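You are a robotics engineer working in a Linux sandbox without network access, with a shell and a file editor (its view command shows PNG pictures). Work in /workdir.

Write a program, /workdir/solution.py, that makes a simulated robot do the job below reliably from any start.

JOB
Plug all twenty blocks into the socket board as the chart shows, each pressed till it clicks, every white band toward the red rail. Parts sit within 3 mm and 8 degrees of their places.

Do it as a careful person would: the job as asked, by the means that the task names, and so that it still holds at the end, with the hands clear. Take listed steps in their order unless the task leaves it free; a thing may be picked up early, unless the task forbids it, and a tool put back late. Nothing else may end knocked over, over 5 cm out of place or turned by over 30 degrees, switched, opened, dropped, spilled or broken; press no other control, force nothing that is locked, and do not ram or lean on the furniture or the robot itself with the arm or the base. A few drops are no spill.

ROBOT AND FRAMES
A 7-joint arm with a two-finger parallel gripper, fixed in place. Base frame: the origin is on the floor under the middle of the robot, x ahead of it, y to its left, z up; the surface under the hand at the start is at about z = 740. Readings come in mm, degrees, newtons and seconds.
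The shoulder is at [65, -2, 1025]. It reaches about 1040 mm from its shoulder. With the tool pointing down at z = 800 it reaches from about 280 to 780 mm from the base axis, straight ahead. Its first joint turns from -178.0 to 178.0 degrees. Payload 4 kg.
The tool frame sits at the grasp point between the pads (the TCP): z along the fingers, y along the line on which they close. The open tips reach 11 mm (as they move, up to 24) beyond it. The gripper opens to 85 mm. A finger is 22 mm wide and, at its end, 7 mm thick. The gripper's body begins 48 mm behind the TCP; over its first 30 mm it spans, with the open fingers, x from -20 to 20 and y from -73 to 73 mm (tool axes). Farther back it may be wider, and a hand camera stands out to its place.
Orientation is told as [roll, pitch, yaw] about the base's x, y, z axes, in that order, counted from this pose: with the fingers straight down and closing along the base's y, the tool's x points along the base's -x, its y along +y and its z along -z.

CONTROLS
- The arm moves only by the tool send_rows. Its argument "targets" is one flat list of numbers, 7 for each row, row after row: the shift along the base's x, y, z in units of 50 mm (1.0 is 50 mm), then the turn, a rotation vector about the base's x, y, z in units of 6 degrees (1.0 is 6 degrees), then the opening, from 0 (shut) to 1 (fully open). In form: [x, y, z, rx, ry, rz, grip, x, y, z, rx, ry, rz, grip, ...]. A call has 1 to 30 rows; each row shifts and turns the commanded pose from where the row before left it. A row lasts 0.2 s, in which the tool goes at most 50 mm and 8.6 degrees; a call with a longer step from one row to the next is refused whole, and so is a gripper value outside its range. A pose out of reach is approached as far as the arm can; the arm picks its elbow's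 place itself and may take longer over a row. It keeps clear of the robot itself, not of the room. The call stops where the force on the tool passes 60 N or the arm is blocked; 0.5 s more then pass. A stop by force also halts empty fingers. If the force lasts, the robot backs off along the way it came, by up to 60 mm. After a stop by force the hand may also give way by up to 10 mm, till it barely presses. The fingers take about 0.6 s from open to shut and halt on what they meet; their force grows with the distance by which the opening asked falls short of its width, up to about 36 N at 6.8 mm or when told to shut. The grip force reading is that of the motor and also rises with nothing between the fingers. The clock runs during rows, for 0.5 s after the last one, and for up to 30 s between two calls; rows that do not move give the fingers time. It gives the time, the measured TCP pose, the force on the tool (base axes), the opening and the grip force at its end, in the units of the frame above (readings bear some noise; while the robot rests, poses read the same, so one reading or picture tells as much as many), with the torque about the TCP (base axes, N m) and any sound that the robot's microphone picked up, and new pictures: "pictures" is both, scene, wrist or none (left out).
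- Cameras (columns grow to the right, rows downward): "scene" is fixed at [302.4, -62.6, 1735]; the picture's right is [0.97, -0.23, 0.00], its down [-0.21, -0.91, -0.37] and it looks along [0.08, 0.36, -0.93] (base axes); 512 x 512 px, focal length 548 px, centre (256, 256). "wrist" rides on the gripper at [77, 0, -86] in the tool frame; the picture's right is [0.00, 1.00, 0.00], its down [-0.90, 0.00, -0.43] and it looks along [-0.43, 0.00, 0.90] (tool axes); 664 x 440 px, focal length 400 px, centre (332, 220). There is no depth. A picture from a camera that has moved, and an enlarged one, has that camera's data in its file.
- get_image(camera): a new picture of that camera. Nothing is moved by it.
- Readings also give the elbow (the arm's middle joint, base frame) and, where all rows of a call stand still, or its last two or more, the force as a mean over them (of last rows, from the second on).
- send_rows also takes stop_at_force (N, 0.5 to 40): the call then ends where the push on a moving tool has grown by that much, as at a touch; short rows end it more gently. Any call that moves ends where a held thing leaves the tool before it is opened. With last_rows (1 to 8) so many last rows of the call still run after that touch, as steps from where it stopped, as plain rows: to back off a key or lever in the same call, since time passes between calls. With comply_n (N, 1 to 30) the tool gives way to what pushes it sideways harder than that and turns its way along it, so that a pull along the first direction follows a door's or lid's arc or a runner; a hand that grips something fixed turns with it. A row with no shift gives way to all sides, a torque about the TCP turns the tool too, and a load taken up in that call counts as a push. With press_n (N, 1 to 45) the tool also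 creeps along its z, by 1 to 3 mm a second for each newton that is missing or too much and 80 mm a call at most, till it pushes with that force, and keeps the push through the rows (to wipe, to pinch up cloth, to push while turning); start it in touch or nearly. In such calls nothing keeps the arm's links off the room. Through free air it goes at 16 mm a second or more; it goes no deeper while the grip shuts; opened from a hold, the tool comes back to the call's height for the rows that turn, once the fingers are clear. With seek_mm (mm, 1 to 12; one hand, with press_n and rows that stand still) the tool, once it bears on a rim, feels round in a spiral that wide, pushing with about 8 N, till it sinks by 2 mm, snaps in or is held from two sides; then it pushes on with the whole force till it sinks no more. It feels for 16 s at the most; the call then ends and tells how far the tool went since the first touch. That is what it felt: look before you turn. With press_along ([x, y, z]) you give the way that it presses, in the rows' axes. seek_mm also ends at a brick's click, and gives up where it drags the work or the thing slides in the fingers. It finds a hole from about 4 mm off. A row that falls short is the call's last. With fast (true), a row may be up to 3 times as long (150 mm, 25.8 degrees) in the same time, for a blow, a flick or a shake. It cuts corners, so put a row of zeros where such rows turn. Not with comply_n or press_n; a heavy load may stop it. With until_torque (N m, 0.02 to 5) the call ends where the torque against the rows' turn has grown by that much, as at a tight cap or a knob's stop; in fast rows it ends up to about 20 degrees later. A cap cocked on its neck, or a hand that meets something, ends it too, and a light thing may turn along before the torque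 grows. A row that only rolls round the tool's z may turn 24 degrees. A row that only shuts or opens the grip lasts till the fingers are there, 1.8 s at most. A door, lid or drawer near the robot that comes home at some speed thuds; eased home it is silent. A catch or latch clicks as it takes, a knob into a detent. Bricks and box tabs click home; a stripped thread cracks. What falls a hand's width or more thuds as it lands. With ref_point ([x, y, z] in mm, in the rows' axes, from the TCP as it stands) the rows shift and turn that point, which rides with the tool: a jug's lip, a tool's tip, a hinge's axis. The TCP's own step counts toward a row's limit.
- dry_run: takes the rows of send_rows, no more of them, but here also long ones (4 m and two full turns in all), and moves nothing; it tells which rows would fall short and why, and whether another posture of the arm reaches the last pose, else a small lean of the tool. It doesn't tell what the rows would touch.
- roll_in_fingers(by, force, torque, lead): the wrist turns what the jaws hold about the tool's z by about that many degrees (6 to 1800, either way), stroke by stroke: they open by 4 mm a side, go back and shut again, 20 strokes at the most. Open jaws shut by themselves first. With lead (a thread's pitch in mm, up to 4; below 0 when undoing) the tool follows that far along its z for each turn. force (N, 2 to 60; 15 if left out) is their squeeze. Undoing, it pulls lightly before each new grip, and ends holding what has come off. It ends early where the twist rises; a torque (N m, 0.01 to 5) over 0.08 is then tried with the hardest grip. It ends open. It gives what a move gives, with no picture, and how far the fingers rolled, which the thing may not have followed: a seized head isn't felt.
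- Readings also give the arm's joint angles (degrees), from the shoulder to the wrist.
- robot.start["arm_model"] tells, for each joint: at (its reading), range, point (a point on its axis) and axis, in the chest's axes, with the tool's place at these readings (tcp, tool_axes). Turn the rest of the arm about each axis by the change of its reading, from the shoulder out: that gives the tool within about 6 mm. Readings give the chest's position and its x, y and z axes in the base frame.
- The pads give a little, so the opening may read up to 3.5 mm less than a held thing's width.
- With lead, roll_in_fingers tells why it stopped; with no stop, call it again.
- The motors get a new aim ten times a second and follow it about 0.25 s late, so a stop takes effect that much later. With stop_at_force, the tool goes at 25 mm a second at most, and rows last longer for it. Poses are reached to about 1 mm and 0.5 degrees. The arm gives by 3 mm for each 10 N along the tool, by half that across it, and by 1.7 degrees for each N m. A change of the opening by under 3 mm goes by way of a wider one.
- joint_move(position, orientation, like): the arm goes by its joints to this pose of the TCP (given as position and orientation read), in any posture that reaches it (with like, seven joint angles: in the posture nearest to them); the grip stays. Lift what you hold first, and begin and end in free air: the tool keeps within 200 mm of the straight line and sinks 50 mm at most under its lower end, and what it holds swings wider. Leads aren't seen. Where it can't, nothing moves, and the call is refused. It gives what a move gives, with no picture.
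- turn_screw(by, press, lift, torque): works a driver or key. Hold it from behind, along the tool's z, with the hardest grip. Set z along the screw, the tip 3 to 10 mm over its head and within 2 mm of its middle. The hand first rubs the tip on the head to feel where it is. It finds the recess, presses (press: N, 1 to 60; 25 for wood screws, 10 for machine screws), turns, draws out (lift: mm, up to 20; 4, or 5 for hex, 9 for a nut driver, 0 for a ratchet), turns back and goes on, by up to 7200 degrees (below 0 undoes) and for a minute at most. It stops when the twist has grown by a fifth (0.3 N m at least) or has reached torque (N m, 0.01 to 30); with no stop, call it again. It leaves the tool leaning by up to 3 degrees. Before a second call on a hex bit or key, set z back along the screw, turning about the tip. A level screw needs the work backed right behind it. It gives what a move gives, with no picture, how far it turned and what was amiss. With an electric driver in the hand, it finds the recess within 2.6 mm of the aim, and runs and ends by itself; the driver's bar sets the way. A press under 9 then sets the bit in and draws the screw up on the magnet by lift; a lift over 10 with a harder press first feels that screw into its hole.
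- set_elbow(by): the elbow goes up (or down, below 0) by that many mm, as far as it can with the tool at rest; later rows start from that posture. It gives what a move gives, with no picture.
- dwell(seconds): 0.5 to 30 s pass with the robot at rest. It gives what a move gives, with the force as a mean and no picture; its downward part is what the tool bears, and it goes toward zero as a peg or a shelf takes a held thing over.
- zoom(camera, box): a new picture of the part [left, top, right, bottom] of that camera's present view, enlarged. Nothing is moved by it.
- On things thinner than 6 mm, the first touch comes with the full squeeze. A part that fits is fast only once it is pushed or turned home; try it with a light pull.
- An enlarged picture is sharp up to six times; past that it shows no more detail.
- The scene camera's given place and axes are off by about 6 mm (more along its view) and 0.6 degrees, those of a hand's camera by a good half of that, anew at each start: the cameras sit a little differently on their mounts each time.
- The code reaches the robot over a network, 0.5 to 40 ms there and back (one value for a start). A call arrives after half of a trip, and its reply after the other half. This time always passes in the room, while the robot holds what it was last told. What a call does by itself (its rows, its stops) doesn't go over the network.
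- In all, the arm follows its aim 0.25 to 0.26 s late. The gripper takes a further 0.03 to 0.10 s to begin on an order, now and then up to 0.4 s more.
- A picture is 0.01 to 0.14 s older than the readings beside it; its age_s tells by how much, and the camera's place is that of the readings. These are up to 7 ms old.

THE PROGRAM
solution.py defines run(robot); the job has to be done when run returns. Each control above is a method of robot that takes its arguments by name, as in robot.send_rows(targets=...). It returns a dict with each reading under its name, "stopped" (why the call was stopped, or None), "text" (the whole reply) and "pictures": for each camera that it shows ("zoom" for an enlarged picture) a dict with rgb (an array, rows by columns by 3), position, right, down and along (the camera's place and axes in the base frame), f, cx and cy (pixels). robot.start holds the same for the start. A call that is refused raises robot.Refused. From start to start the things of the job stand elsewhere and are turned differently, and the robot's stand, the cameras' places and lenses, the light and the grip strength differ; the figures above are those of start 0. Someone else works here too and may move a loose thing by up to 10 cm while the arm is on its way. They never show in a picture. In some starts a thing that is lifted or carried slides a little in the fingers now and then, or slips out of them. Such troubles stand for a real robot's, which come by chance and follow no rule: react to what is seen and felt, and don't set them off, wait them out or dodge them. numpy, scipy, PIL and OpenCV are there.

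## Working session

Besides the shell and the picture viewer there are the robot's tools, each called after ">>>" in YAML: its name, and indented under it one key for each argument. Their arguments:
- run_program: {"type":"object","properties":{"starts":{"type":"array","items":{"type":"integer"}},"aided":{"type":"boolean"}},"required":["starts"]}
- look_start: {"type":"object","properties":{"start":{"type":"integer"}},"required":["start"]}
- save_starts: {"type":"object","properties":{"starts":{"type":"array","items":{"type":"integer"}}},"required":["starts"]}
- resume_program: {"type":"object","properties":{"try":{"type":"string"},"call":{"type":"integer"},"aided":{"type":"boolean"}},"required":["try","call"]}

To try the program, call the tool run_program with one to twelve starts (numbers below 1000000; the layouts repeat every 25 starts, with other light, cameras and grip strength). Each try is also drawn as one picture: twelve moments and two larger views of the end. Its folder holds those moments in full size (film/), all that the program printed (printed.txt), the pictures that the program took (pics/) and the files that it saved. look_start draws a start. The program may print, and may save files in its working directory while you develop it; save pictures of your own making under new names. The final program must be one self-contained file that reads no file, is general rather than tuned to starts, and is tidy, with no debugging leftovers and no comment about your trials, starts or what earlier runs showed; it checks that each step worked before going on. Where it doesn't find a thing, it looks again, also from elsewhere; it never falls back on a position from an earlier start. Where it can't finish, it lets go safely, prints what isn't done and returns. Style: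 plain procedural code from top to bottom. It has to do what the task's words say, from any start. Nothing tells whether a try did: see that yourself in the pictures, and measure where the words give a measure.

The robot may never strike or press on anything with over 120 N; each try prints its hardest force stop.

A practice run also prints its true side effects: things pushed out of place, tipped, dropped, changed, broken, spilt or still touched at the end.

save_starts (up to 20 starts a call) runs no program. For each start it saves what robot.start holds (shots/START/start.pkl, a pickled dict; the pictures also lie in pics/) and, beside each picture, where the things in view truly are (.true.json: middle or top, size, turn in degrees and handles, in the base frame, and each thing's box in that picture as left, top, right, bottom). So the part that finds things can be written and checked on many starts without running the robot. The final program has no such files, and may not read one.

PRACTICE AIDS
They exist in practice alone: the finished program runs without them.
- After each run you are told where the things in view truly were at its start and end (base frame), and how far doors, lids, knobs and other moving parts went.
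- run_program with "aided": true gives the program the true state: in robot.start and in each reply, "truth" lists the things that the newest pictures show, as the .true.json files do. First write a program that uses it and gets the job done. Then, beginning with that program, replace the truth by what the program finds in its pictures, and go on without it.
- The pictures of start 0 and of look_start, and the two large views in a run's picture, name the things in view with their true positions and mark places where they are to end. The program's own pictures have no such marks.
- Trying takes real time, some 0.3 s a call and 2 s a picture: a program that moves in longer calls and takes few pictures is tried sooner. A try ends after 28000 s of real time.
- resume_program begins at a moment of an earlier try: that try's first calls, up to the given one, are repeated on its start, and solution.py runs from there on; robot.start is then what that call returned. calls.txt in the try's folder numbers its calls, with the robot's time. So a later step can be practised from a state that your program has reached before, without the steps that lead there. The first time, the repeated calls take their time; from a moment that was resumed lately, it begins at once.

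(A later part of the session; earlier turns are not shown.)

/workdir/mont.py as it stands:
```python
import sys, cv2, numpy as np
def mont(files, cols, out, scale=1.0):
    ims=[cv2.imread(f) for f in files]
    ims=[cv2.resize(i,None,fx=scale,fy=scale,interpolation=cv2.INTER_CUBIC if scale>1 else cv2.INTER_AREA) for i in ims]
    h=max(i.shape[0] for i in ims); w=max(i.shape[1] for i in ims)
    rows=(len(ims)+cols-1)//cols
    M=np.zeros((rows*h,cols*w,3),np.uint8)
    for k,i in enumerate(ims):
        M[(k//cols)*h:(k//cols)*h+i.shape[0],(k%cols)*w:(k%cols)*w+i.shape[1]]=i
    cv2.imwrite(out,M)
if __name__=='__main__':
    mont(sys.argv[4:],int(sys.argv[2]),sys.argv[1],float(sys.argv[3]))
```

View /workdir/v/a.png

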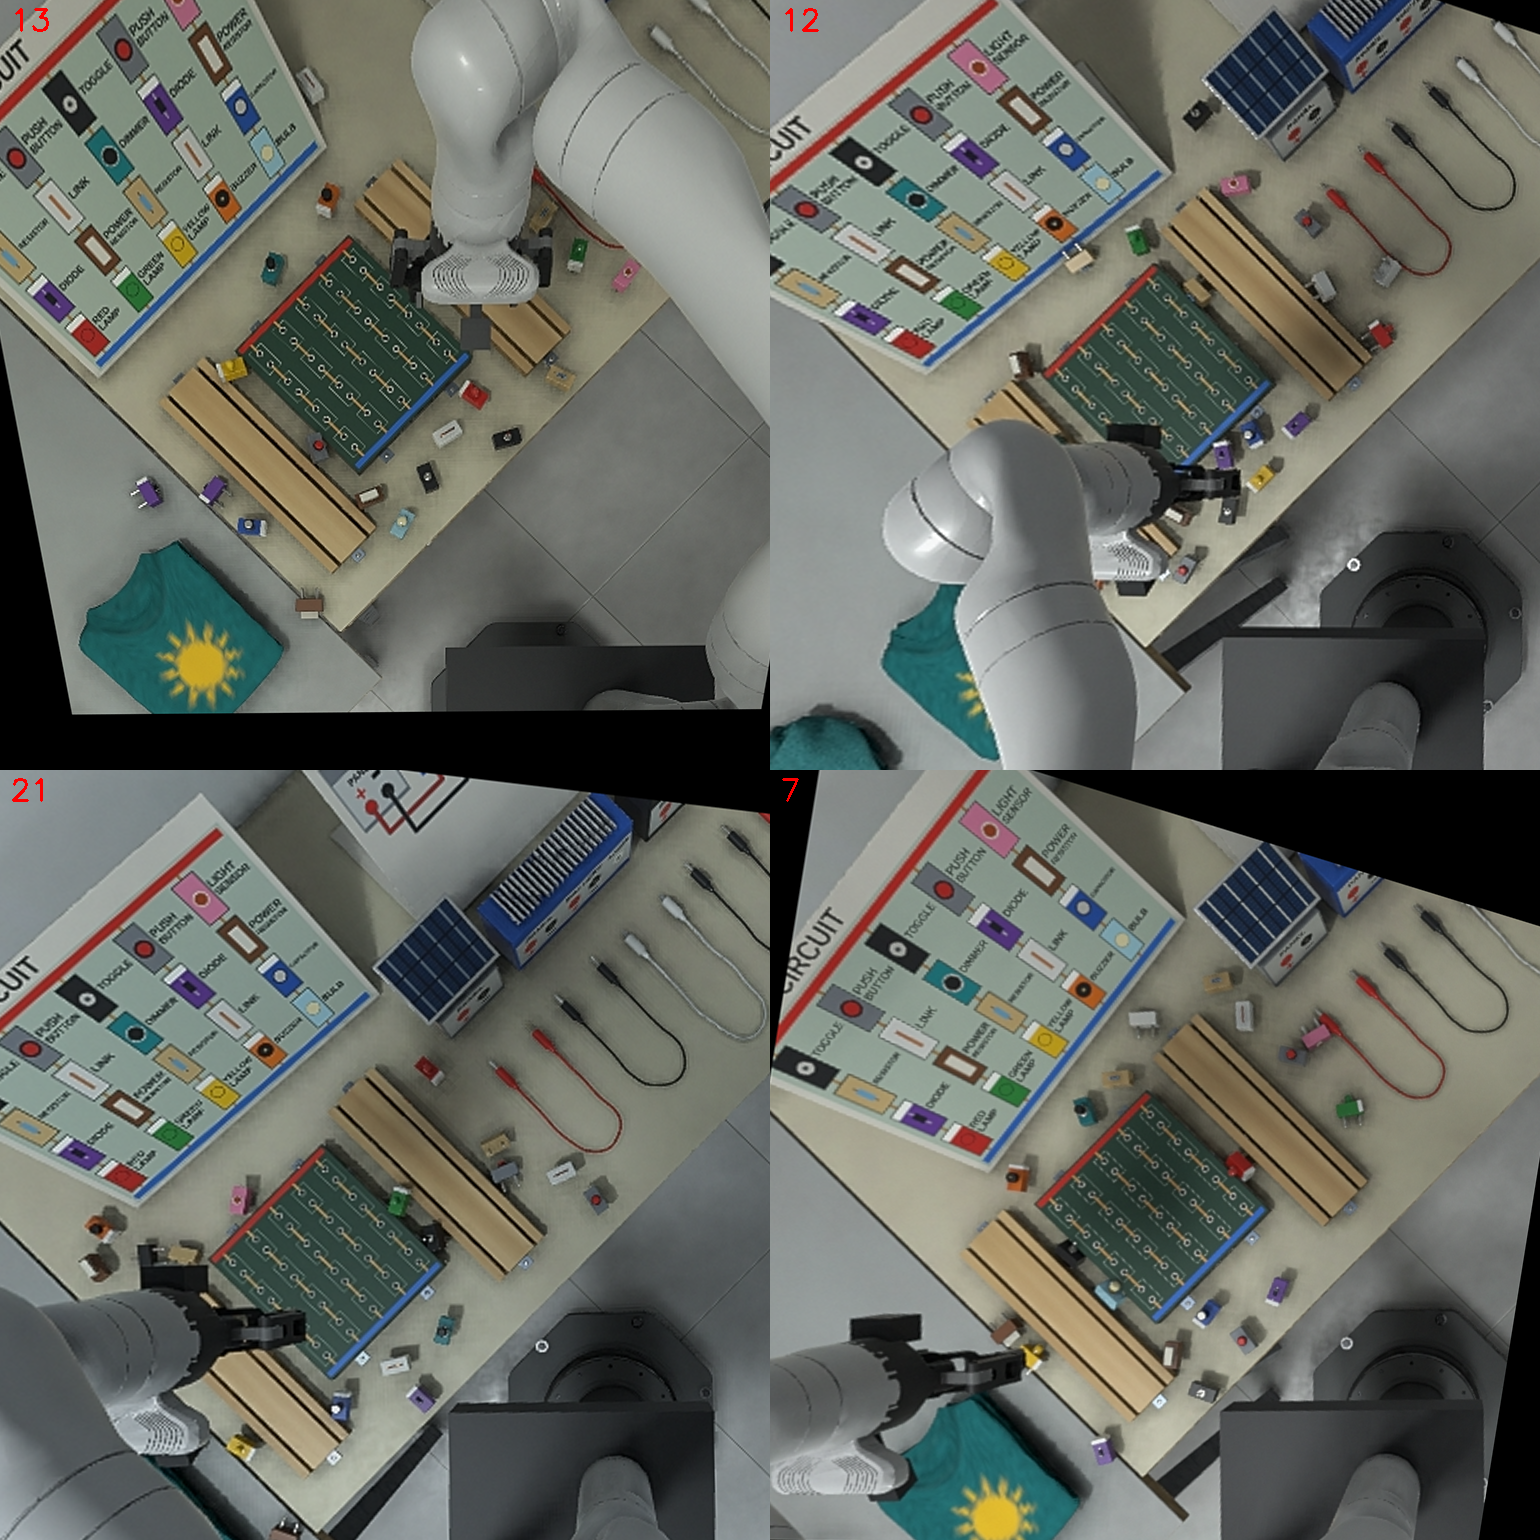

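```bash
cd /workdir; cat > solution.py <<'E'
import numpy as np, pickle, time
from scipy.spatial.transform import Rotation as Rot
R0=np.diag([-1.,1,-1])
def ori2R(o): return Rot.from_euler('xyz',o,degrees=True).as_matrix()@R0
def run(robot):
    st={'p':np.array(robot.start['position']),'R':ori2R(robot.start['orientation'])}
    log=[]
    def move(p,R,g=1.0,pics=None):
        p=np.array(p,float)
        d=p-st['p']; rv=Rot.from_matrix(R@st['R'].T).as_rotvec(degrees=True)
        n=int(max(1,np.ceil(np.linalg.norm(d)/45),np.ceil(np.linalg.norm(rv)/8)))
        row=list(d/n/50)+list(rv/n/6)+[g]
        t0=time.time()
        r=robot.send_rows(targets=row*n+[0,0,0,0,0,0,g]*2,**({'pictures':pics} if pics else {}))
        st['p']=p; st['R']=R
        print(p,time.time()-t0,r['text'])
        log.append(r)
        return r
    c=np.array([410,320,755.])
    for yaw,h in [(0,200),(50,120),(-45,120),(140,120)]:
        R=ori2R([0,0,yaw])
        look=R@np.array([-0.43,0,0.9]); cam=R@np.array([77,0,-86.])
        p=c-look*(h+86)/0.9-cam
        move(p,R,pics='wrist')
    t0=time.time()
    z=robot.zoom(camera='wrist',box=[232,120,432,320]); log.append(z); print(time.time()-t0,z['text'],{k:(v.shape if hasattr(v,'shape') else v) for k,v in z['pictures']['zoom'].items()})
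    for c in [(322,103,749),(90,319,749),(158,450,760),(589,130,760),(440,520,760),(277,584,763)]:
        c=np.array(c,float)
        yaw=np.degrees(np.arctan2(c[1],c[0]))
        R=ori2R([0,0,yaw])
        look=R@np.array([-0.43,0,0.9]); cam=R@np.array([77,0,-86.])
        p=c-look*(70+86)/0.9-cam
        move(p+[0,0,40],R)
        move(p,R,pics='wrist')
        z=robot.zoom(camera='wrist',box=[232,120,432,320]); log.append(z)
        move(p+[0,0,40],R)
    pickle.dump(log,open('log.pkl','wb'))
E
```

```text
(no output)
```

>>> run_program:
  starts: [0]
  aided: true

```text
start 0: the program ran to its end; ended at 43 s after 29 calls; force stops 0; side effects: none; picture: runs/004_start0/film.png
truly, at the start (base frame, mm): toggle block middle [650.0, 241.0, 763.0], turned -86.0 degrees; resistor block middle [625.0, 169.0, 758.0], turned -42.0 degrees; diode block middle [351.0, 457.0, 758.0], turned 138.0 degrees; red lamp block middle [322.0, 103.0, 749.0], turned 24.0 degrees; push button block middle [384.0, 158.0, 759.0], turned -158.0 degrees; link block middle [582.0, 12.0, 757.0], turned -19.0 degrees; power resistor block middle [90.0, 319.0, 749.0], turned 131.0 degrees; green lamp block middle [588.0, 369.0, 761.0], turned 19.0 degrees; toggle block middle [277.0, 584.0, 763.0], turned 44.0 degrees; dimmer block middle [425.0, 529.0, 762.0], turned 34.0 degrees; resistor block middle [565.0, 161.0, 758.0], turned 52.0 degrees; yellow lamp block middle [101.0, 371.0, 761.0], turned 127.0 degrees; push button block middle [589.0, 117.0, 759.0], turned -62.0 degrees; diode block middle [303.0, 184.0, 758.0], turned 151.0 degrees; link block middle [230.0, 247.0, 757.0], turned -155.0 degrees; buzzer block middle [158.0, 450.0, 760.0],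 turned 129.0 degrees
truly, at the end (base frame, mm): toggle block middle [650.0, 241.0, 763.0], turned -86.0 degrees; resistor block middle [625.0, 169.0, 758.0], turned -42.0 degrees; diode block middle [351.0, 457.0, 758.0], turned 138.0 degrees; red lamp block middle [322.0, 103.0, 749.0], turned 24.0 degrees; push button block middle [384.0, 158.0, 759.0], turned -158.0 degrees; link block middle [582.0, 12.0, 757.0], turned -19.0 degrees; power resistor block middle [90.0, 319.0, 749.0], turned 131.0 degrees; green lamp block middle [588.0, 369.0, 761.0], turned 19.0 degrees; toggle block middle [277.0, 584.0, 763.0], turned 44.0 degrees; dimmer block middle [425.0, 529.0, 762.0], turned 34.0 degrees; resistor block middle [565.0, 161.0, 758.0], turned 52.0 degrees; yellow lamp block middle [101.0, 371.0, 761.0], turned 127.0 degrees; push button block middle [589.0, 117.0, 759.0], turned -62.0 degrees; diode block middle [303.0, 184.0, 758.0], turned 151.0 degrees; link block middle [230.0, 247.0, 757.0], turned -155.0 degrees; buzzer block middle [158.0, 450.0, 760.0], turned 129.0 degrees
80469 t: 38.1
position: [439.7, 520.9, 831.4]
orientation: [-0.1, 0.1, 49.9]
wrist_force: [-0.3, -1.0, -0.5]
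mean force: [0.25, 0.15, -0.72]
wrist_torque: [-0.02, 0.01, -0.02]
grip_width: 85.3
gripper_force: 0.1
joint angles: [76.3, 67.9, 66.3, 56.1, -58.4, 84.3, -156.6]
elbow: [160.1, 377.3, 1175.7]
joints allow a turn about the tool's z of: [20.0, -360.0]
chest position: [-0.1, -0.1, 1024.8]
chest axes: [[1.0, 0.0, 0.0], [0.0, 1.0, 0.0], [0.0, 0.0, 1.0]]
[441.5933242 521.8830195 870.       ] 0.5456874370574951 t: 39.3
position: [439.9, 519.8, 870.1]
orientation: [0.0, 0.0, 49.9]
wrist_force: [-0.9, 0.2, 0.0]
mean force: [-0.06, 0.06, 0.57]
wrist_torque: [-0.04, 0.01, 0.01]
grip_width: 85.3
gripper_force: 0.0
joint angles: [75.9, 65.5, 68.0, 53.6, -57.5, 88.4, -157.7]
elbow: [164.2, 371.3, 1193.3]
joints allow a turn about the tool's z of: [20.0, -360.0]
chest position: [-0.1, -0.1, 1024.8]
chest axes: [[1.0, 0.0, 0.0], [0.0, 1.0, 0.0], [0.0, 0.0, 1.0]]
[278.0570945  586.22867577 873.        ] 0.6559758186340332 t: 41.0
position: [273.8, 584.9, 873.4]
orientation: [-0.1, -0.2, 64.6]
wrist_force: [1.7, 0.2, -0.4]
mean force: [-0.38, 0.22, 0.21]
wrist_torque: [0.01, -0.01, 0.0]
grip_width: 85.3
gripper_force: 0.0
joint angles: [94.6, 62.7, 67.1, 60.7, -55.2, 85.3, -156.4]
elbow: [39.2, 376.9, 1211.6]
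joints allow a turn about the tool's z of: [20.0, -360.0]
chest position: [-0.1, -0.1, 1024.8]
chest axes: [[1.0, 0.0, 0.0], [0.0, 1.0, 0.0], [0.0, 0.0, 1.0]]
[278.0570945  586.22867577 833.        ] 1.1362614631652832 t: 42.1
position: [274.7, 584.9, 833.3]
orientation: [-0.1, -0.2, 64.6]
wrist_force: [0.8, 0.4, -0.6]
mean force: [0.02, 0.1, -0.54]
wrist_torque: [-0.01, 0.0, 0.01]
grip_width: 85.3
gripper_force: 0.1
joint angles: [95.0, 65.7, 66.4, 63.4, -57.6, 81.6, -154.5]
elbow: [35.6, 387.7, 1190.9]
joints allow a turn about the tool's z of: [20.0, -360.0]
chest position: [-0.1, -0.1, 1024.8]
chest axes: [[1.0, 0.0, 0.0], [0.0, 1.0, 0.0], [0.0, 0.0, 1.0]]
[278.0570945  586.22867577 873.        ] 0.5176951885223389 t: 43.3
position: [275.2, 584.5, 874.0]
orientation: [-0.1, -0.2, 64.5]
wrist_force: [0.0, -0.2, -0.7]
mean force: [-0.14, 0.0, 0.69]
wrist_torque: [0.01, 0.0, 0.03]
grip_width: 85.3
gripper_force: 0.1
joint angles: [94.5, 62.7, 67.1, 60.7, -55.2, 85.4, -156.2]
elbow: [41.5, 375.8, 1213.6]
joints allow a turn about the tool's z of: [20.0, -360.0]
chest position: [-0.1, -0.1, 1024.8]
chest axes: [[1.0, 0.0, 0.0], [0.0, 1.0, 0.0], [0.0, 0.0, 1.0]]
```

```bash
cd /workdir; ls -R runs/004_start0 | head -70; head -70 runs/004_start0/printed.txt; grep -n -A3 zoom runs/004_start0/printed.txt | head; cat runs/004_start0/calls.txt | cut -c1-200 | head
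```

```text
runs/004_start0:
calls.txt
film
film.png
log.pkl
pics
printed.txt
solution.py

runs/004_start0/film:
00_0s.png
01_8s.png
02_8s.png
03_13s.png
04_18s.png
05_24s.png
06_24s.png
07_32s.png
08_37s.png
09_42s.png
10_42s.png
11_43s.png

runs/004_start0/pics:
000_scene.json
000_scene.png
000_wrist.json
000_wrist.png
001_wrist.json
001_wrist.png
002_wrist.json
002_wrist.png
003_wrist.json
003_wrist.png
005_wrist.json
005_wrist.png
007_zoom.json
007_zoom.png
009_wrist.json
009_wrist.png
011_zoom.json
011_zoom.png
014_wrist.json
014_wrist.png
015_zoom.json
015_zoom.png
019_wrist.json
019_wrist.png
020_zoom.json
020_zoom.png
024_wrist.json
024_wrist.png
025_zoom.json
025_zoom.png
029_wrist.json
029_wrist.png
030_zoom.json
030_zoom.png
033_wrist.json
033_wrist.png
035_zoom.json
035_zoom.png
[350.35555556 320.         955.        ] 1.472217321395874 t: 2.0
position: [349.9, 320.5, 954.3]
orientation: [0.1, 0.0, 0.0]
wrist_force: [-0.9, -0.7, 1.1]
mean force: [0.46, -0.14, -0.7]
wrist_torque: [0.01, -0.04, 0.02]
grip_width: 85.3
gripper_force: 0.0
joint angles: [49.4, 21.8, 2.5, 97.0, -1.1, 61.1, 133.4]
elbow: [165.1, 117.5, 1412.5]
joints allow a turn about the tool's z of: [360.0, -110.0]
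chest position: [-0.1, -0.1, 1024.8]
chest axes: [[1.0, 0.0, 0.0], [0.0, 1.0, 0.0], [0.0, 0.0, 1.0]]
[396.23006098 303.58962571 875.        ] 1.4155187606811523 t: 4.4
position: [397.4, 304.0, 874.0]
orientation: [0.0, 0.3, 50.1]
wrist_force: [-0.1, 0.6, 0.3]
mean force: [0.53, 0.04, 0.14]
wrist_torque: [0.02, 0.0, -0.01]
grip_width: 85.3
gripper_force: 0.1
joint angles: [28.1, 32.7, -20.5, 98.8, 14.1, 51.3, 175.5]
elbow: [263.3, 100.8, 1379.5]
joints allow a turn about the tool's z of: [360.0, -40.0]
chest position: [-0.1, -0.1, 1024.8]
chest axes: [[1.0, 0.0, 0.0], [0.0, 1.0, 0.0], [0.0, 0.0, 1.0]]
[394.8522014 335.1477986 875.       ] 1.8464903831481934 t: 7.7
position: [396.1, 334.8, 876.0]
orientation: [-0.1, -0.1, -45.0]
wrist_force: [0.5, 0.4, 0.7]
mean force: [0.12, -0.04, -0.19]
wrist_torque: [0.0, 0.0, -0.01]
grip_width: 85.3
gripper_force: 0.1
joint angles: [45.3, 32.6, 0.8, 95.4, -0.4, 52.1, 90.6]
elbow: [222.5, 158.7, 1378.4]
joints allow a turn about the tool's z of: [320.0, -140.0]
chest position: [-0.1, -0.1, 1024.8]
chest axes: [[1.0, 0.0, 0.0], [0.0, 1.0, 0.0], [0.0, 0.0, 1.0]]
[426.41037429 306.23006098 875.        ] 2.829948663711548 t: 13.0
position: [426.5, 306.1, 875.5]
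orientation: [-0.2, 0.0, 139.9]
wrist_force: [0.5, -0.2, 0.4]
mean force: [-0.07, -0.08, -0.25]
wrist_torque: [0.01, -0.01, 0.05]
grip_width: 85.3
gripper_force: 0.0
joint angles: [68.7, 38.9, 46.7, 96.2, -32.3, 59.0, -51.4]
elbow: [166.3, 248.5, 1350.1]
joints allow a turn about the tool's z of: [150.0, -310.0]
chest position: [-0.1, -0.1, 1024.8]
chest axes: [[1.0, 0.0, 0.0], [0.0, 1.0, 0.0], [0.0, 0.0, 1.0]]
0.6427671909332275 2.20 times; it has an f, cx and cy of its own {'position': (3,), 'right': (3,), 'down': (3,), 'along': (3,), 'f': 879.9, 'cx': 332.0, 'cy': 220.0, 'age_s': 0.025, 'rgb': (440, 664, 3)}
[324.3493976  103.75151538 859.        ] 1.5762743949890137 t: 17.2
position: [324.3, 103.5, 860.2]
orientation: [0.1, -0.2, 17.9]
wrist_force: [-0.2, 0.5, -0.6]
mean force: [0.05, -0.68, -0.11]
wrist_torque: [0.04, 0.01, -0.03]
grip_width: 85.3
gripper_force: 0.1
joint angles: [79.4, 38.1, 86.3, 133.1, -48.7, 55.4, -123.5]
elbow: [118.7, 258.2, 1352.1]
joints allow a turn about the tool's z of: [80.0, -360.0]
chest position: [-0.1, -0.1, 1024.8]
chest axes: [[1.0, 0.0, 0.0], [0.0, 1.0, 0.0], [0.0, 0.0, 1.0]]
[324.3493976  103.75151538 819.        ] 1.0072526931762695 t: 18.3
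position: [324.1, 101.6, 819.5]
orientation: [0.0, -0.1, 17.9]
wrist_force: [-0.8, -0.2, -0.6]
1 2.0 s send_rows
2 4.4 s send_rows
3 7.7 s send_rows
4 13.0 s send_rows
5 13.1 s zoom
6 17.2 s send_rows
7 18.3 s send_rows
8 18.4 s zoom
9 19.5 s send_rows
10 22.0 s send_rows
```

View /workdir/runs/004_start0/film.png

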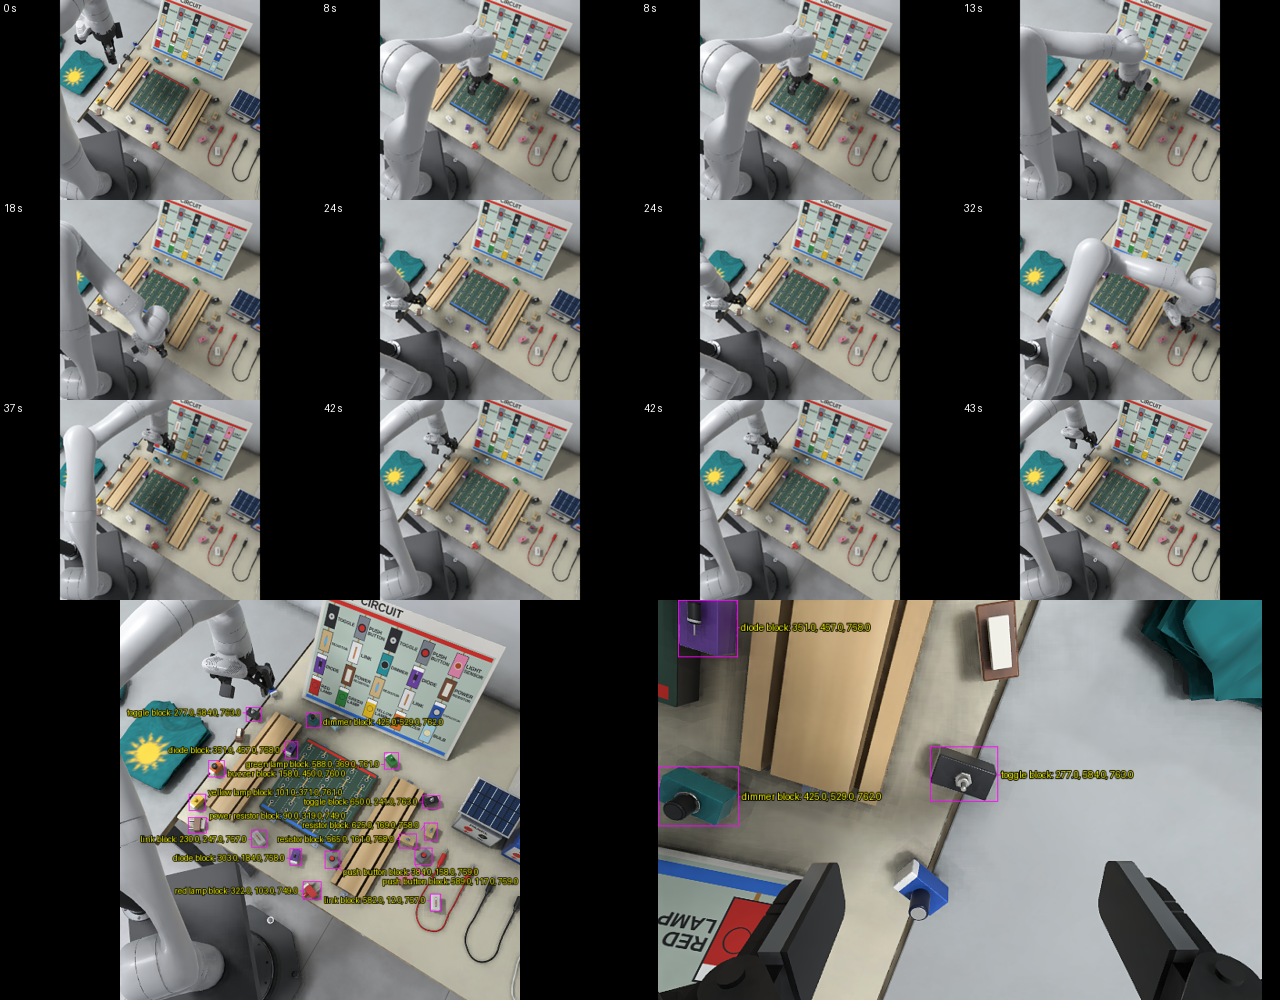

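```bash
cd /workdir; P=runs/004_start0/pics; python3 mont.py v/a.png 2 1.15 $P/002_wrist.png $P/007_zoom.png $P/009_wrist.png $P/011_zoom.png $P/014_wrist.png $P/015_zoom.png;  python3 mont.py v/b.png 2 1.15 $P/019_wrist.png $P/020_zoom.png $P/024_wrist.png $P/025_zoom.png $P/029_wrist.png $P/030_zoom.png; python3 -c "
import pickle
L=pickle.load(open('runs/004_start0/log.pkl','rb'))
print(L[0].keys()); print(L[0]['truth']); print(L[-2].get('truth'))"
```

```text
dict_keys(['stopped', 'text', 't', 'position', 'orientation', 'wrist_force', 'mean force', 'wrist_torque', 'grip_width', 'gripper_force', 'joint angles', 'elbow', "joints allow a turn about the tool's z of", 'chest position', 'chest axes', 'truth', 'pictures'])
[{'name': 'toggle block', 'centre': [650.0, 241.0, 763.0], 'size': [18.0, 34.0, 46.0], 'yaw': -86.0, 'tilt': 0, 'foot_top_z': [740.0, 786.0]}, {'name': 'resistor block', 'centre': [625.0, 169.0, 758.0], 'size': [18.0, 34.0, 35.0], 'yaw': -42.0, 'tilt': 0, 'foot_top_z': [740.0, 775.0]}, {'name': 'diode block', 'centre': [351.0, 457.0, 758.0], 'size': [18.0, 34.0, 36.0], 'yaw': 138.0, 'tilt': 0, 'foot_top_z': [740.0, 776.0]}, {'name': 'red lamp block', 'centre': [322.0, 103.0, 749.0], 'size': [18.0, 34.0, 42.0], 'yaw': 24.0, 'tilt': 90, 'foot_top_z': [740.0, 758.0]}, {'name': 'push button block', 'centre': [384.0, 158.0, 759.0], 'size': [18.0, 34.0, 38.0], 'yaw': -158.0, 'tilt': 0, 'foot_top_z': [740.0, 778.0]}, {'name': 'link block', 'centre': [582.0, 12.0, 757.0], 'size': [18.0, 34.0, 35.0], 'yaw': -19.0, 'tilt': 0, 'foot_top_z': [740.0, 775.0]}, {'name': 'power resistor block', 'centre': [90.0, 319.0, 749.0], 'size': [18.0, 34.0, 40.0], 'yaw': 131.0, 'tilt': 90, 'foot_top_z': [740.0, 758.0]}, {'name': 'green lamp block', 'centre': [588.0, 369.0, 761.0],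 'size': [18.0, 34.0, 42.0], 'yaw': 19.0, 'tilt': 0, 'foot_top_z': [740.0, 782.0]}, {'name': 'toggle block', 'centre': [277.0, 584.0, 763.0], 'size': [18.0, 34.0, 46.0], 'yaw': 44.0, 'tilt': 0, 'foot_top_z': [740.0, 786.0]}, {'name': 'dimmer block', 'centre': [425.0, 529.0, 762.0], 'size': [18.0, 34.0, 44.0], 'yaw': 34.0, 'tilt': 0, 'foot_top_z': [740.0, 784.0]}, {'name': 'resistor block', 'centre': [565.0, 161.0, 758.0], 'size': [18.0, 34.0, 35.0], 'yaw': 52.0, 'tilt': 0, 'foot_top_z': [740.0, 775.0]}, {'name': 'yellow lamp block', 'centre': [101.0, 371.0, 761.0], 'size': [18.0, 34.0, 42.0], 'yaw': 127.0, 'tilt': 0, 'foot_top_z': [740.0, 782.0]}, {'name': 'push button block', 'centre': [589.0, 117.0, 759.0], 'size': [18.0, 34.0, 38.0], 'yaw': -62.0, 'tilt': 0, 'foot_top_z': [740.0, 778.0]}, {'name': 'diode block', 'centre': [303.0, 184.0, 758.0], 'size': [18.0, 34.0, 36.0], 'yaw': 151.0, 'tilt': 0, 'foot_top_z': [740.0, 776.0]}, {'name': 'link block', 'centre': [230.0, 247.0, 757.0], 'size': [18.0, 34.0, 35.0], 'yaw': -155.0, 'tilt': 0, 'foot_top_z': [740.0, 775.0]}, {'name': 'buzzer block', 'centre': [158.0, 450.0, 760.0], 'size': [18.0, 34.0, 40.0], 'yaw': 129.0, 'tilt': 0, 'foot_top_z': [740.0, 780.0]}]
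[{'name': 'toggle block', 'centre': [650.0, 241.0, 763.0], 'size': [18.0, 34.0, 46.0], 'yaw': -86.0, 'tilt': 0, 'foot_top_z': [740.0, 786.0]}, {'name': 'resistor block', 'centre': [625.0, 169.0, 758.0], 'size': [18.0, 34.0, 35.0], 'yaw': -42.0, 'tilt': 0, 'foot_top_z': [740.0, 775.0]}, {'name': 'diode block', 'centre': [351.0, 457.0, 758.0], 'size': [18.0, 34.0, 36.0], 'yaw': 138.0, 'tilt': 0, 'foot_top_z': [740.0, 776.0]}, {'name': 'red lamp block', 'centre': [322.0, 103.0, 749.0], 'size': [18.0, 34.0, 42.0], 'yaw': 24.0, 'tilt': 90, 'foot_top_z': [740.0, 758.0]}, {'name': 'push button block', 'centre': [384.0, 158.0, 759.0], 'size': [18.0, 34.0, 38.0], 'yaw': -158.0, 'tilt': 0, 'foot_top_z': [740.0, 778.0]}, {'name': 'link block', 'centre': [582.0, 12.0, 757.0], 'size': [18.0, 34.0, 35.0], 'yaw': -19.0, 'tilt': 0, 'foot_top_z': [740.0, 775.0]}, {'name': 'power resistor block', 'centre': [90.0, 319.0, 749.0], 'size': [18.0, 34.0, 40.0], 'yaw': 131.0, 'tilt': 90, 'foot_top_z': [740.0, 758.0]}, {'name': 'green lamp block', 'centre': [588.0, 369.0, 761.0], 'size': [18.0, 34.0, 42.0], 'yaw': 19.0, 'tilt': 0, 'foot_top_z': [740.0, 782.0]}, {'name': 'toggle block', 'centre': [277.0, 584.0, 763.0], 'size': [18.0, 34.0, 46.0], 'yaw': 44.0, 'tilt': 0, 'foot_top_z': [740.0, 786.0]}, {'name': 'dimmer block', 'centre': [425.0, 529.0, 762.0], 'size': [18.0, 34.0, 44.0], 'yaw': 34.0, 'tilt': 0, 'foot_top_z': [740.0, 784.0]}, {'name': 'resistor block', 'centre': [565.0, 161.0, 758.0], 'size': [18.0, 34.0, 35.0], 'yaw': 52.0, 'tilt': 0, 'foot_top_z': [740.0, 775.0]}, {'name': 'yellow lamp block', 'centre': [101.0, 371.0, 761.0], 'size': [18.0, 34.0, 42.0], 'yaw': 127.0, 'tilt': 0, 'foot_top_z': [740.0, 782.0]}, {'name': 'push button block', 'centre': [589.0, 117.0, 759.0], 'size': [18.0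, 34.0, 38.0], 'yaw': -62.0, 'tilt': 0, 'foot_top_z': [740.0, 778.0]}, {'name': 'diode block', 'centre': [303.0, 184.0, 758.0], 'size': [18.0, 34.0, 36.0], 'yaw': 151.0, 'tilt': 0, 'foot_top_z': [740.0, 776.0]}, {'name': 'link block', 'centre': [230.0, 247.0, 757.0], 'size': [18.0, 34.0, 35.0], 'yaw': -155.0, 'tilt': 0, 'foot_top_z': [740.0, 775.0]}, {'name': 'buzzer block', 'centre': [158.0, 450.0, 760.0], 'size': [18.0, 34.0, 40.0], 'yaw': 129.0, 'tilt': 0, 'foot_top_z': [740.0, 780.0]}]
```

View /workdir/v/a.png

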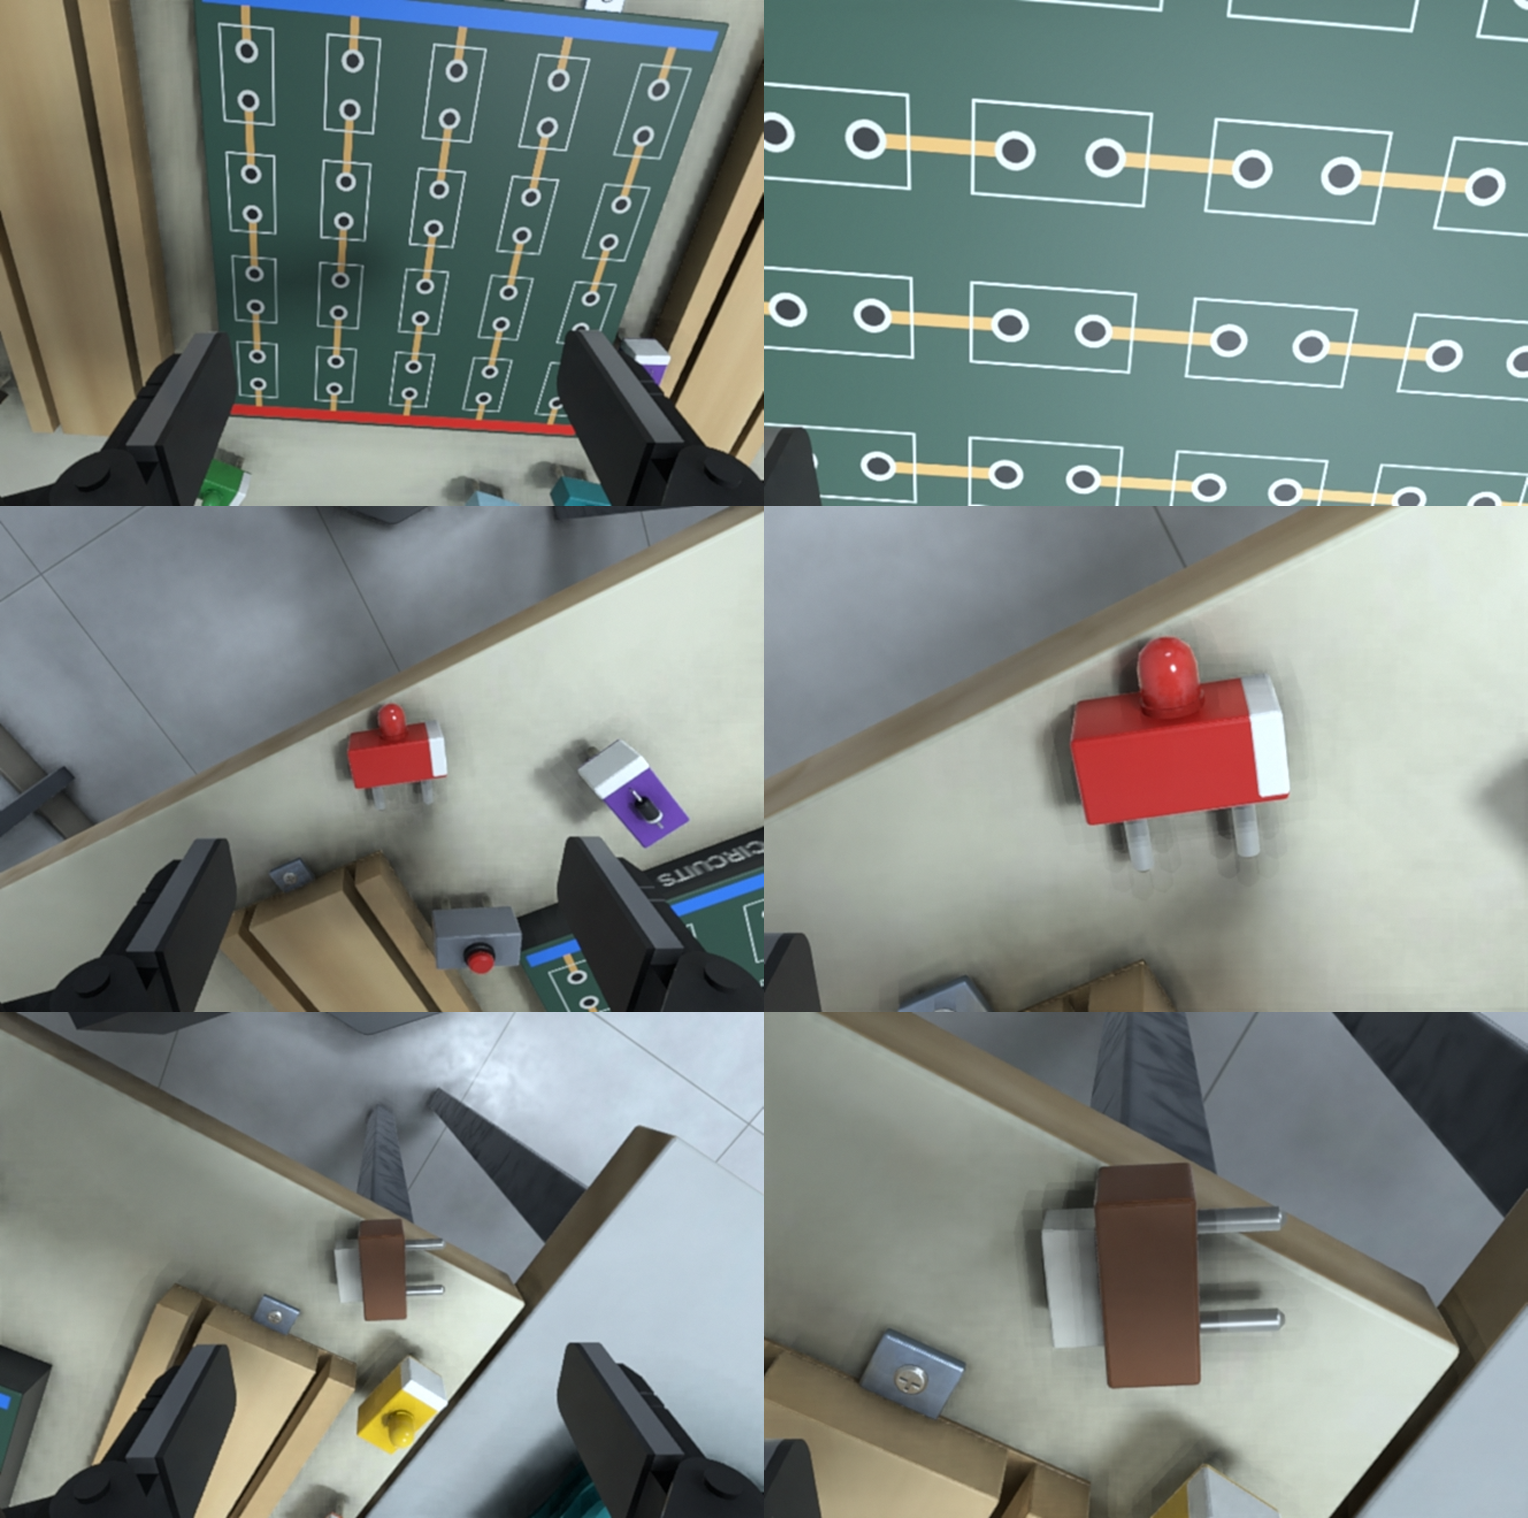

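View /workdir/v/b.png

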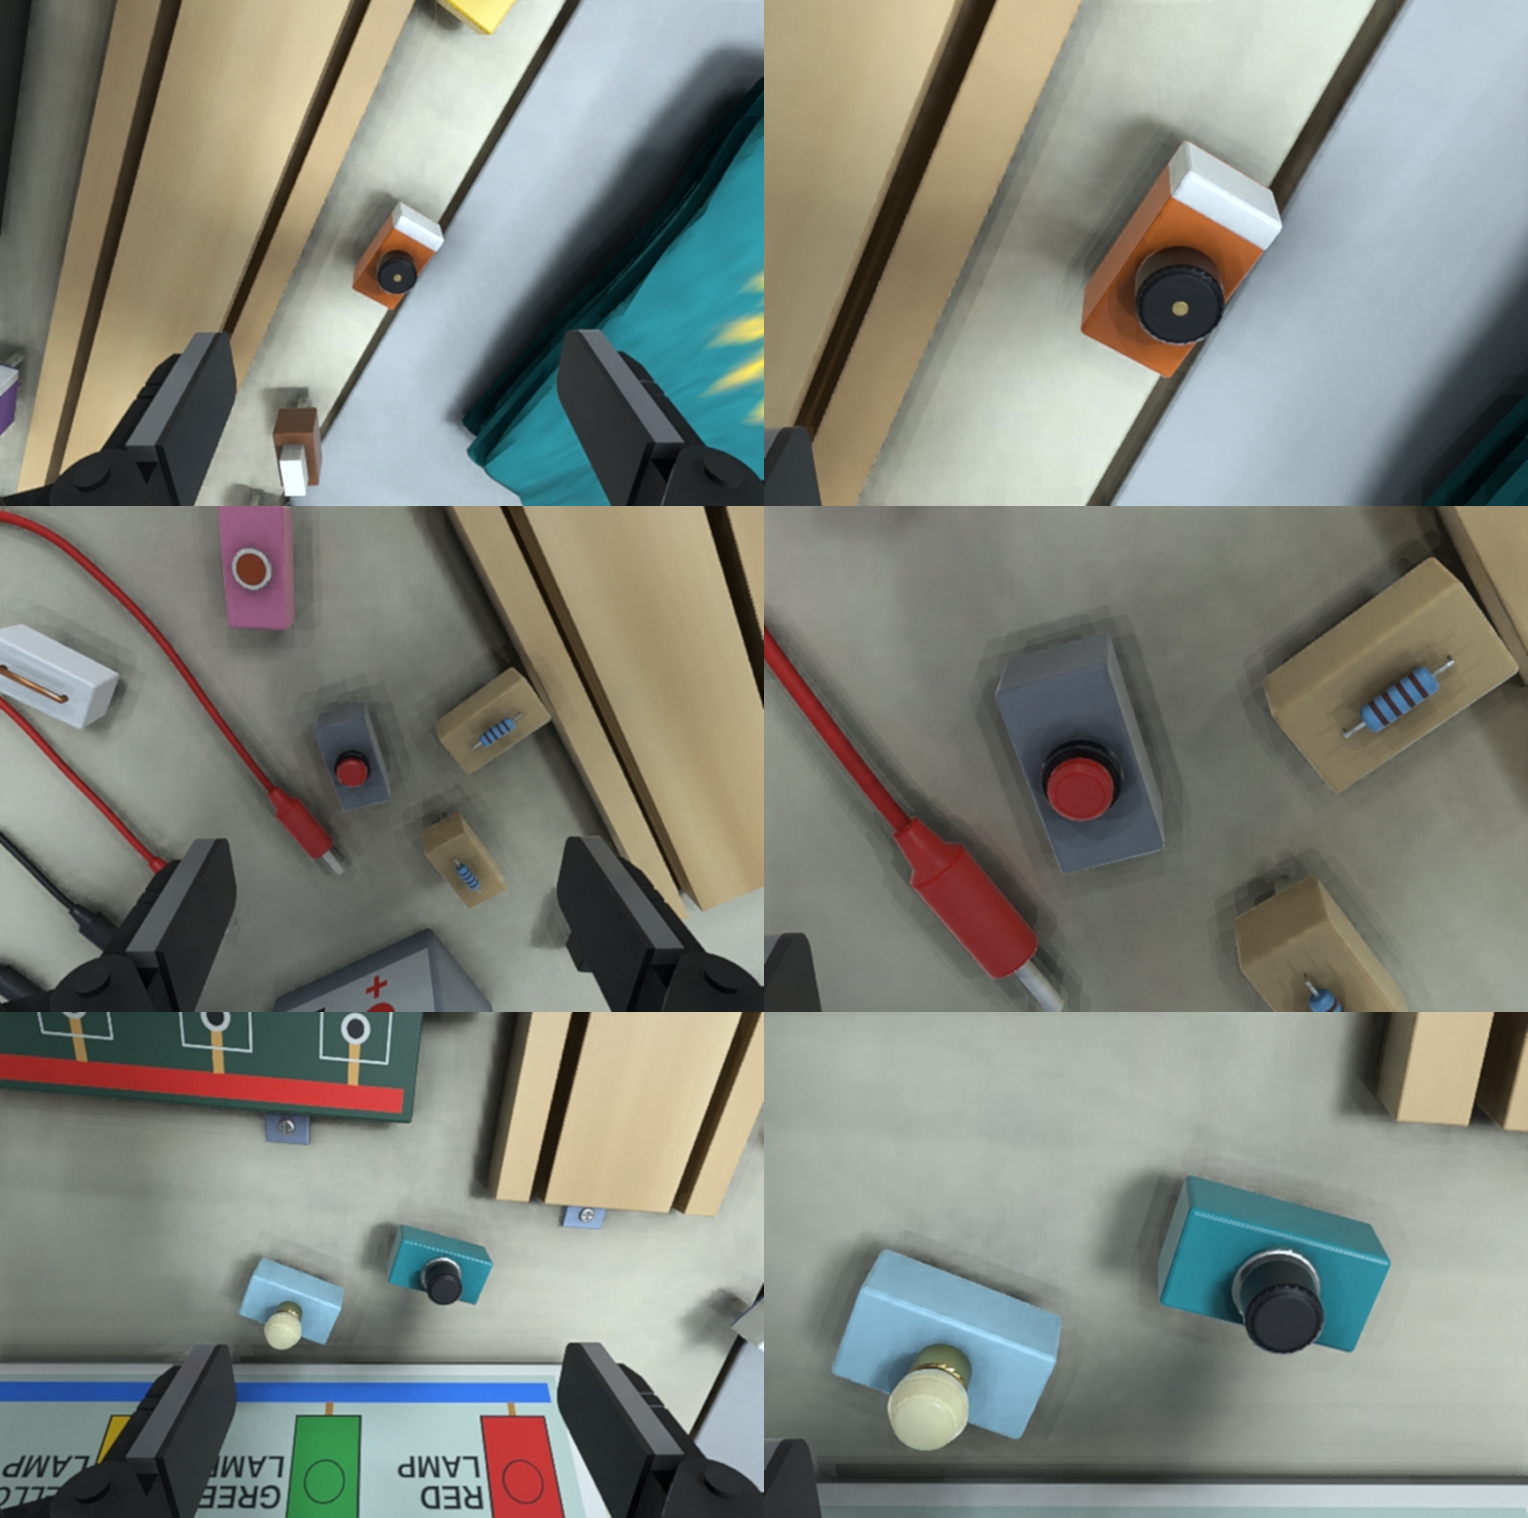

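```bash
cd /workdir; cat > kin.py <<'E'
import numpy as np
from scipy.spatial.transform import Rotation as Rot
R0=np.diag([-1.,1,-1])
def ori2R(o): return Rot.from_euler('xyz',o,degrees=True).as_matrix()@R0
def R2ori(R): return Rot.from_matrix(R@R0).as_euler('xyz',degrees=True)
def rot(v):
    v=np.asarray(v,float); a=np.linalg.norm(v)
    if a<1e-12: return np.eye(3)
    k=v/a; K=np.array([[0,-k[2],k[1]],[k[2],0,-k[0]],[-k[1],k[0],0]])
    return np.eye(3)+np.sin(a)*K+(1-np.cos(a))*K@K
def mk(start):
    m=start['arm_model']; c=np.array(start['chest position'])
    ax=np.array(m['axis']); ax/=np.linalg.norm(ax,axis=1)[:,None]
    return dict(at=np.array(m['at']),pt=np.array(m['point'])+c,ax=ax,tcp=np.array(m['tcp'])+c,R=np.array(m['tool_axes']).T,rng=np.array(m['range']))
def fk(A,q):
    R=np.eye(3); t=np.zeros(3); P=[];W=[]
    for i in range(7):
        P.append(R@A['pt'][i]+t); W.append(R@A['ax'][i])
        r=rot(A['ax'][i]*np.radians(q[i]-A['at'][i]))
        t=t+R@(A['pt'][i]-r@A['pt'][i]); R=R@r
    return R@A['tcp']+t,R@A['R'],np.array(P),np.array(W)
def ik(A,p,R,q0,j3=0):
    q=np.array(q0,float)
    for it in range(60):
        pp,RR,P,W=fk(A,q)
        e=np.r_[(p-pp)/300,Rot.from_matrix(R@RR.T).as_rotvec(),np.radians(j3-q[2])]
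        if np.linalg.norm(e)<1e-4: return q
        J=np.vstack([np.cross(W,pp-P).T/300,W.T,np.eye(7)[2]])
        d=np.linalg.solve(J.T@J+1e-3*np.eye(7),J.T@e)
        q+=np.degrees(d)*min(1,0.5/np.abs(d).max())
    return None
E
cat > solution.py <<'E'
import sys; sys.path.insert(0,'/workdir')
import numpy as np, pickle, time, os
from kin import *
def run(robot):
    print('wall',time.time(),os.getcwd(),os.cpu_count(),os.uname())
    A=mk(robot.start)
    log=[robot.start]
    S={'r':robot.start}
    def rep(tag,p,R,t0):
        r=S['r']; pp,RR,_,_=fk(A,r['joint angles'])
        print(tag,'real %.1f'%(time.time()-t0),'t',r['t'],'err',(np.array(r['position'])-p).round(1),Rot.from_matrix(ori2R(r['orientation'])@R.T).as_rotvec(degrees=True).round(1),r['joint angles'],'fk',(pp-r['position']).round(1),r['stopped'])
    def jm(p,R):
        az=np.degrees(np.arctan2(p[1],p[0]-60))
        q=ik(A,p,R,[az,35,0,90,0,55,(180-az+R2ori(R)[2]+180)%360-180]); q[6]=(q[6]+180)%360-180
        t0=time.time()
        try:
            S['r']=robot.joint_move(position=list(p),orientation=list(R2ori(R)),like=list(np.clip(q,-174,174)))
        except robot.Refused as e: print('refused',e)
        print(q.round(1)); rep('jm',p,R,t0)
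    def move(p,R,g=1.0,pics=None,still=0):
        r=S['r']
        d=p-r['position']; rv=Rot.from_matrix(R@ori2R(r['orientation']).T).as_rotvec(degrees=True)
        n=int(max(1,np.ceil(np.linalg.norm(d)/45),np.ceil(np.linalg.norm(rv)/8)))
        row=list(d/n/50)+list(rv/n/6)+[g]
        t0=time.time()
        S['r']=robot.send_rows(targets=row*n+[0,0,0,0,0,0,g]*still,**({'pictures':pics} if pics else {}))
        rep('mv',p,R,t0)
    c=np.array([420,340,755.])
    for yaw,h,tilt in [(0,200,20),(80,120,0),(-45,120,0),(150,140,10),(-120,140,25)]:
        R=ori2R([0,0,yaw])@rot([0,np.radians(tilt),0])
        look=R@np.array([-0.43,0,0.9]); cam=R@np.array([77,0,-86.])
        p=c-look*(h+86)/0.9-cam
        jm(p,R)
        t0=time.time(); S['r']=robot.dwell(seconds=0.5); rep('dw',p,R,t0)
        move(p,R); move(p,R); 
        t0=time.time(); z=robot.get_image(camera='wrist'); print('img',time.time()-t0,z.keys()); log.append((S['r'],z))
    R=ori2R([0,0,-45]); p=np.array([420,340,880.]); jm(p,R)
    for d in [[0.5,0,0],[0.5,0,0],[0.5,0,0],[-0.5,0,0],[-0.5,0,0],[0,0.3,0],[0,0.3,0],[0,0.3,0],[0,0,-30],[0,0,0],[0,0,30]]:
        p0=np.array(S['r']['position'])
        S['r']=robot.send_rows(targets=list(np.array(d)/50)+[0,0,0,1]); print(d,(np.array(S['r']['position'])-p0).round(1))
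    for w in [60,40,34,26,18,0]:
        S['r']=robot.send_rows(targets=[0,0,0,0,0,0,w/85],pictures='wrist'); print(w,S['r']['grip_width'],S['r']['gripper_force'],S['r']['t']); log.append((S['r'],S['r']))
    print(robot.dry_run(targets=[10,0,0,0,0,0,1]))
    pickle.dump(log,open('log.pkl','wb'))
    print('wall',time.time())
E
```

```text
(no output)
```

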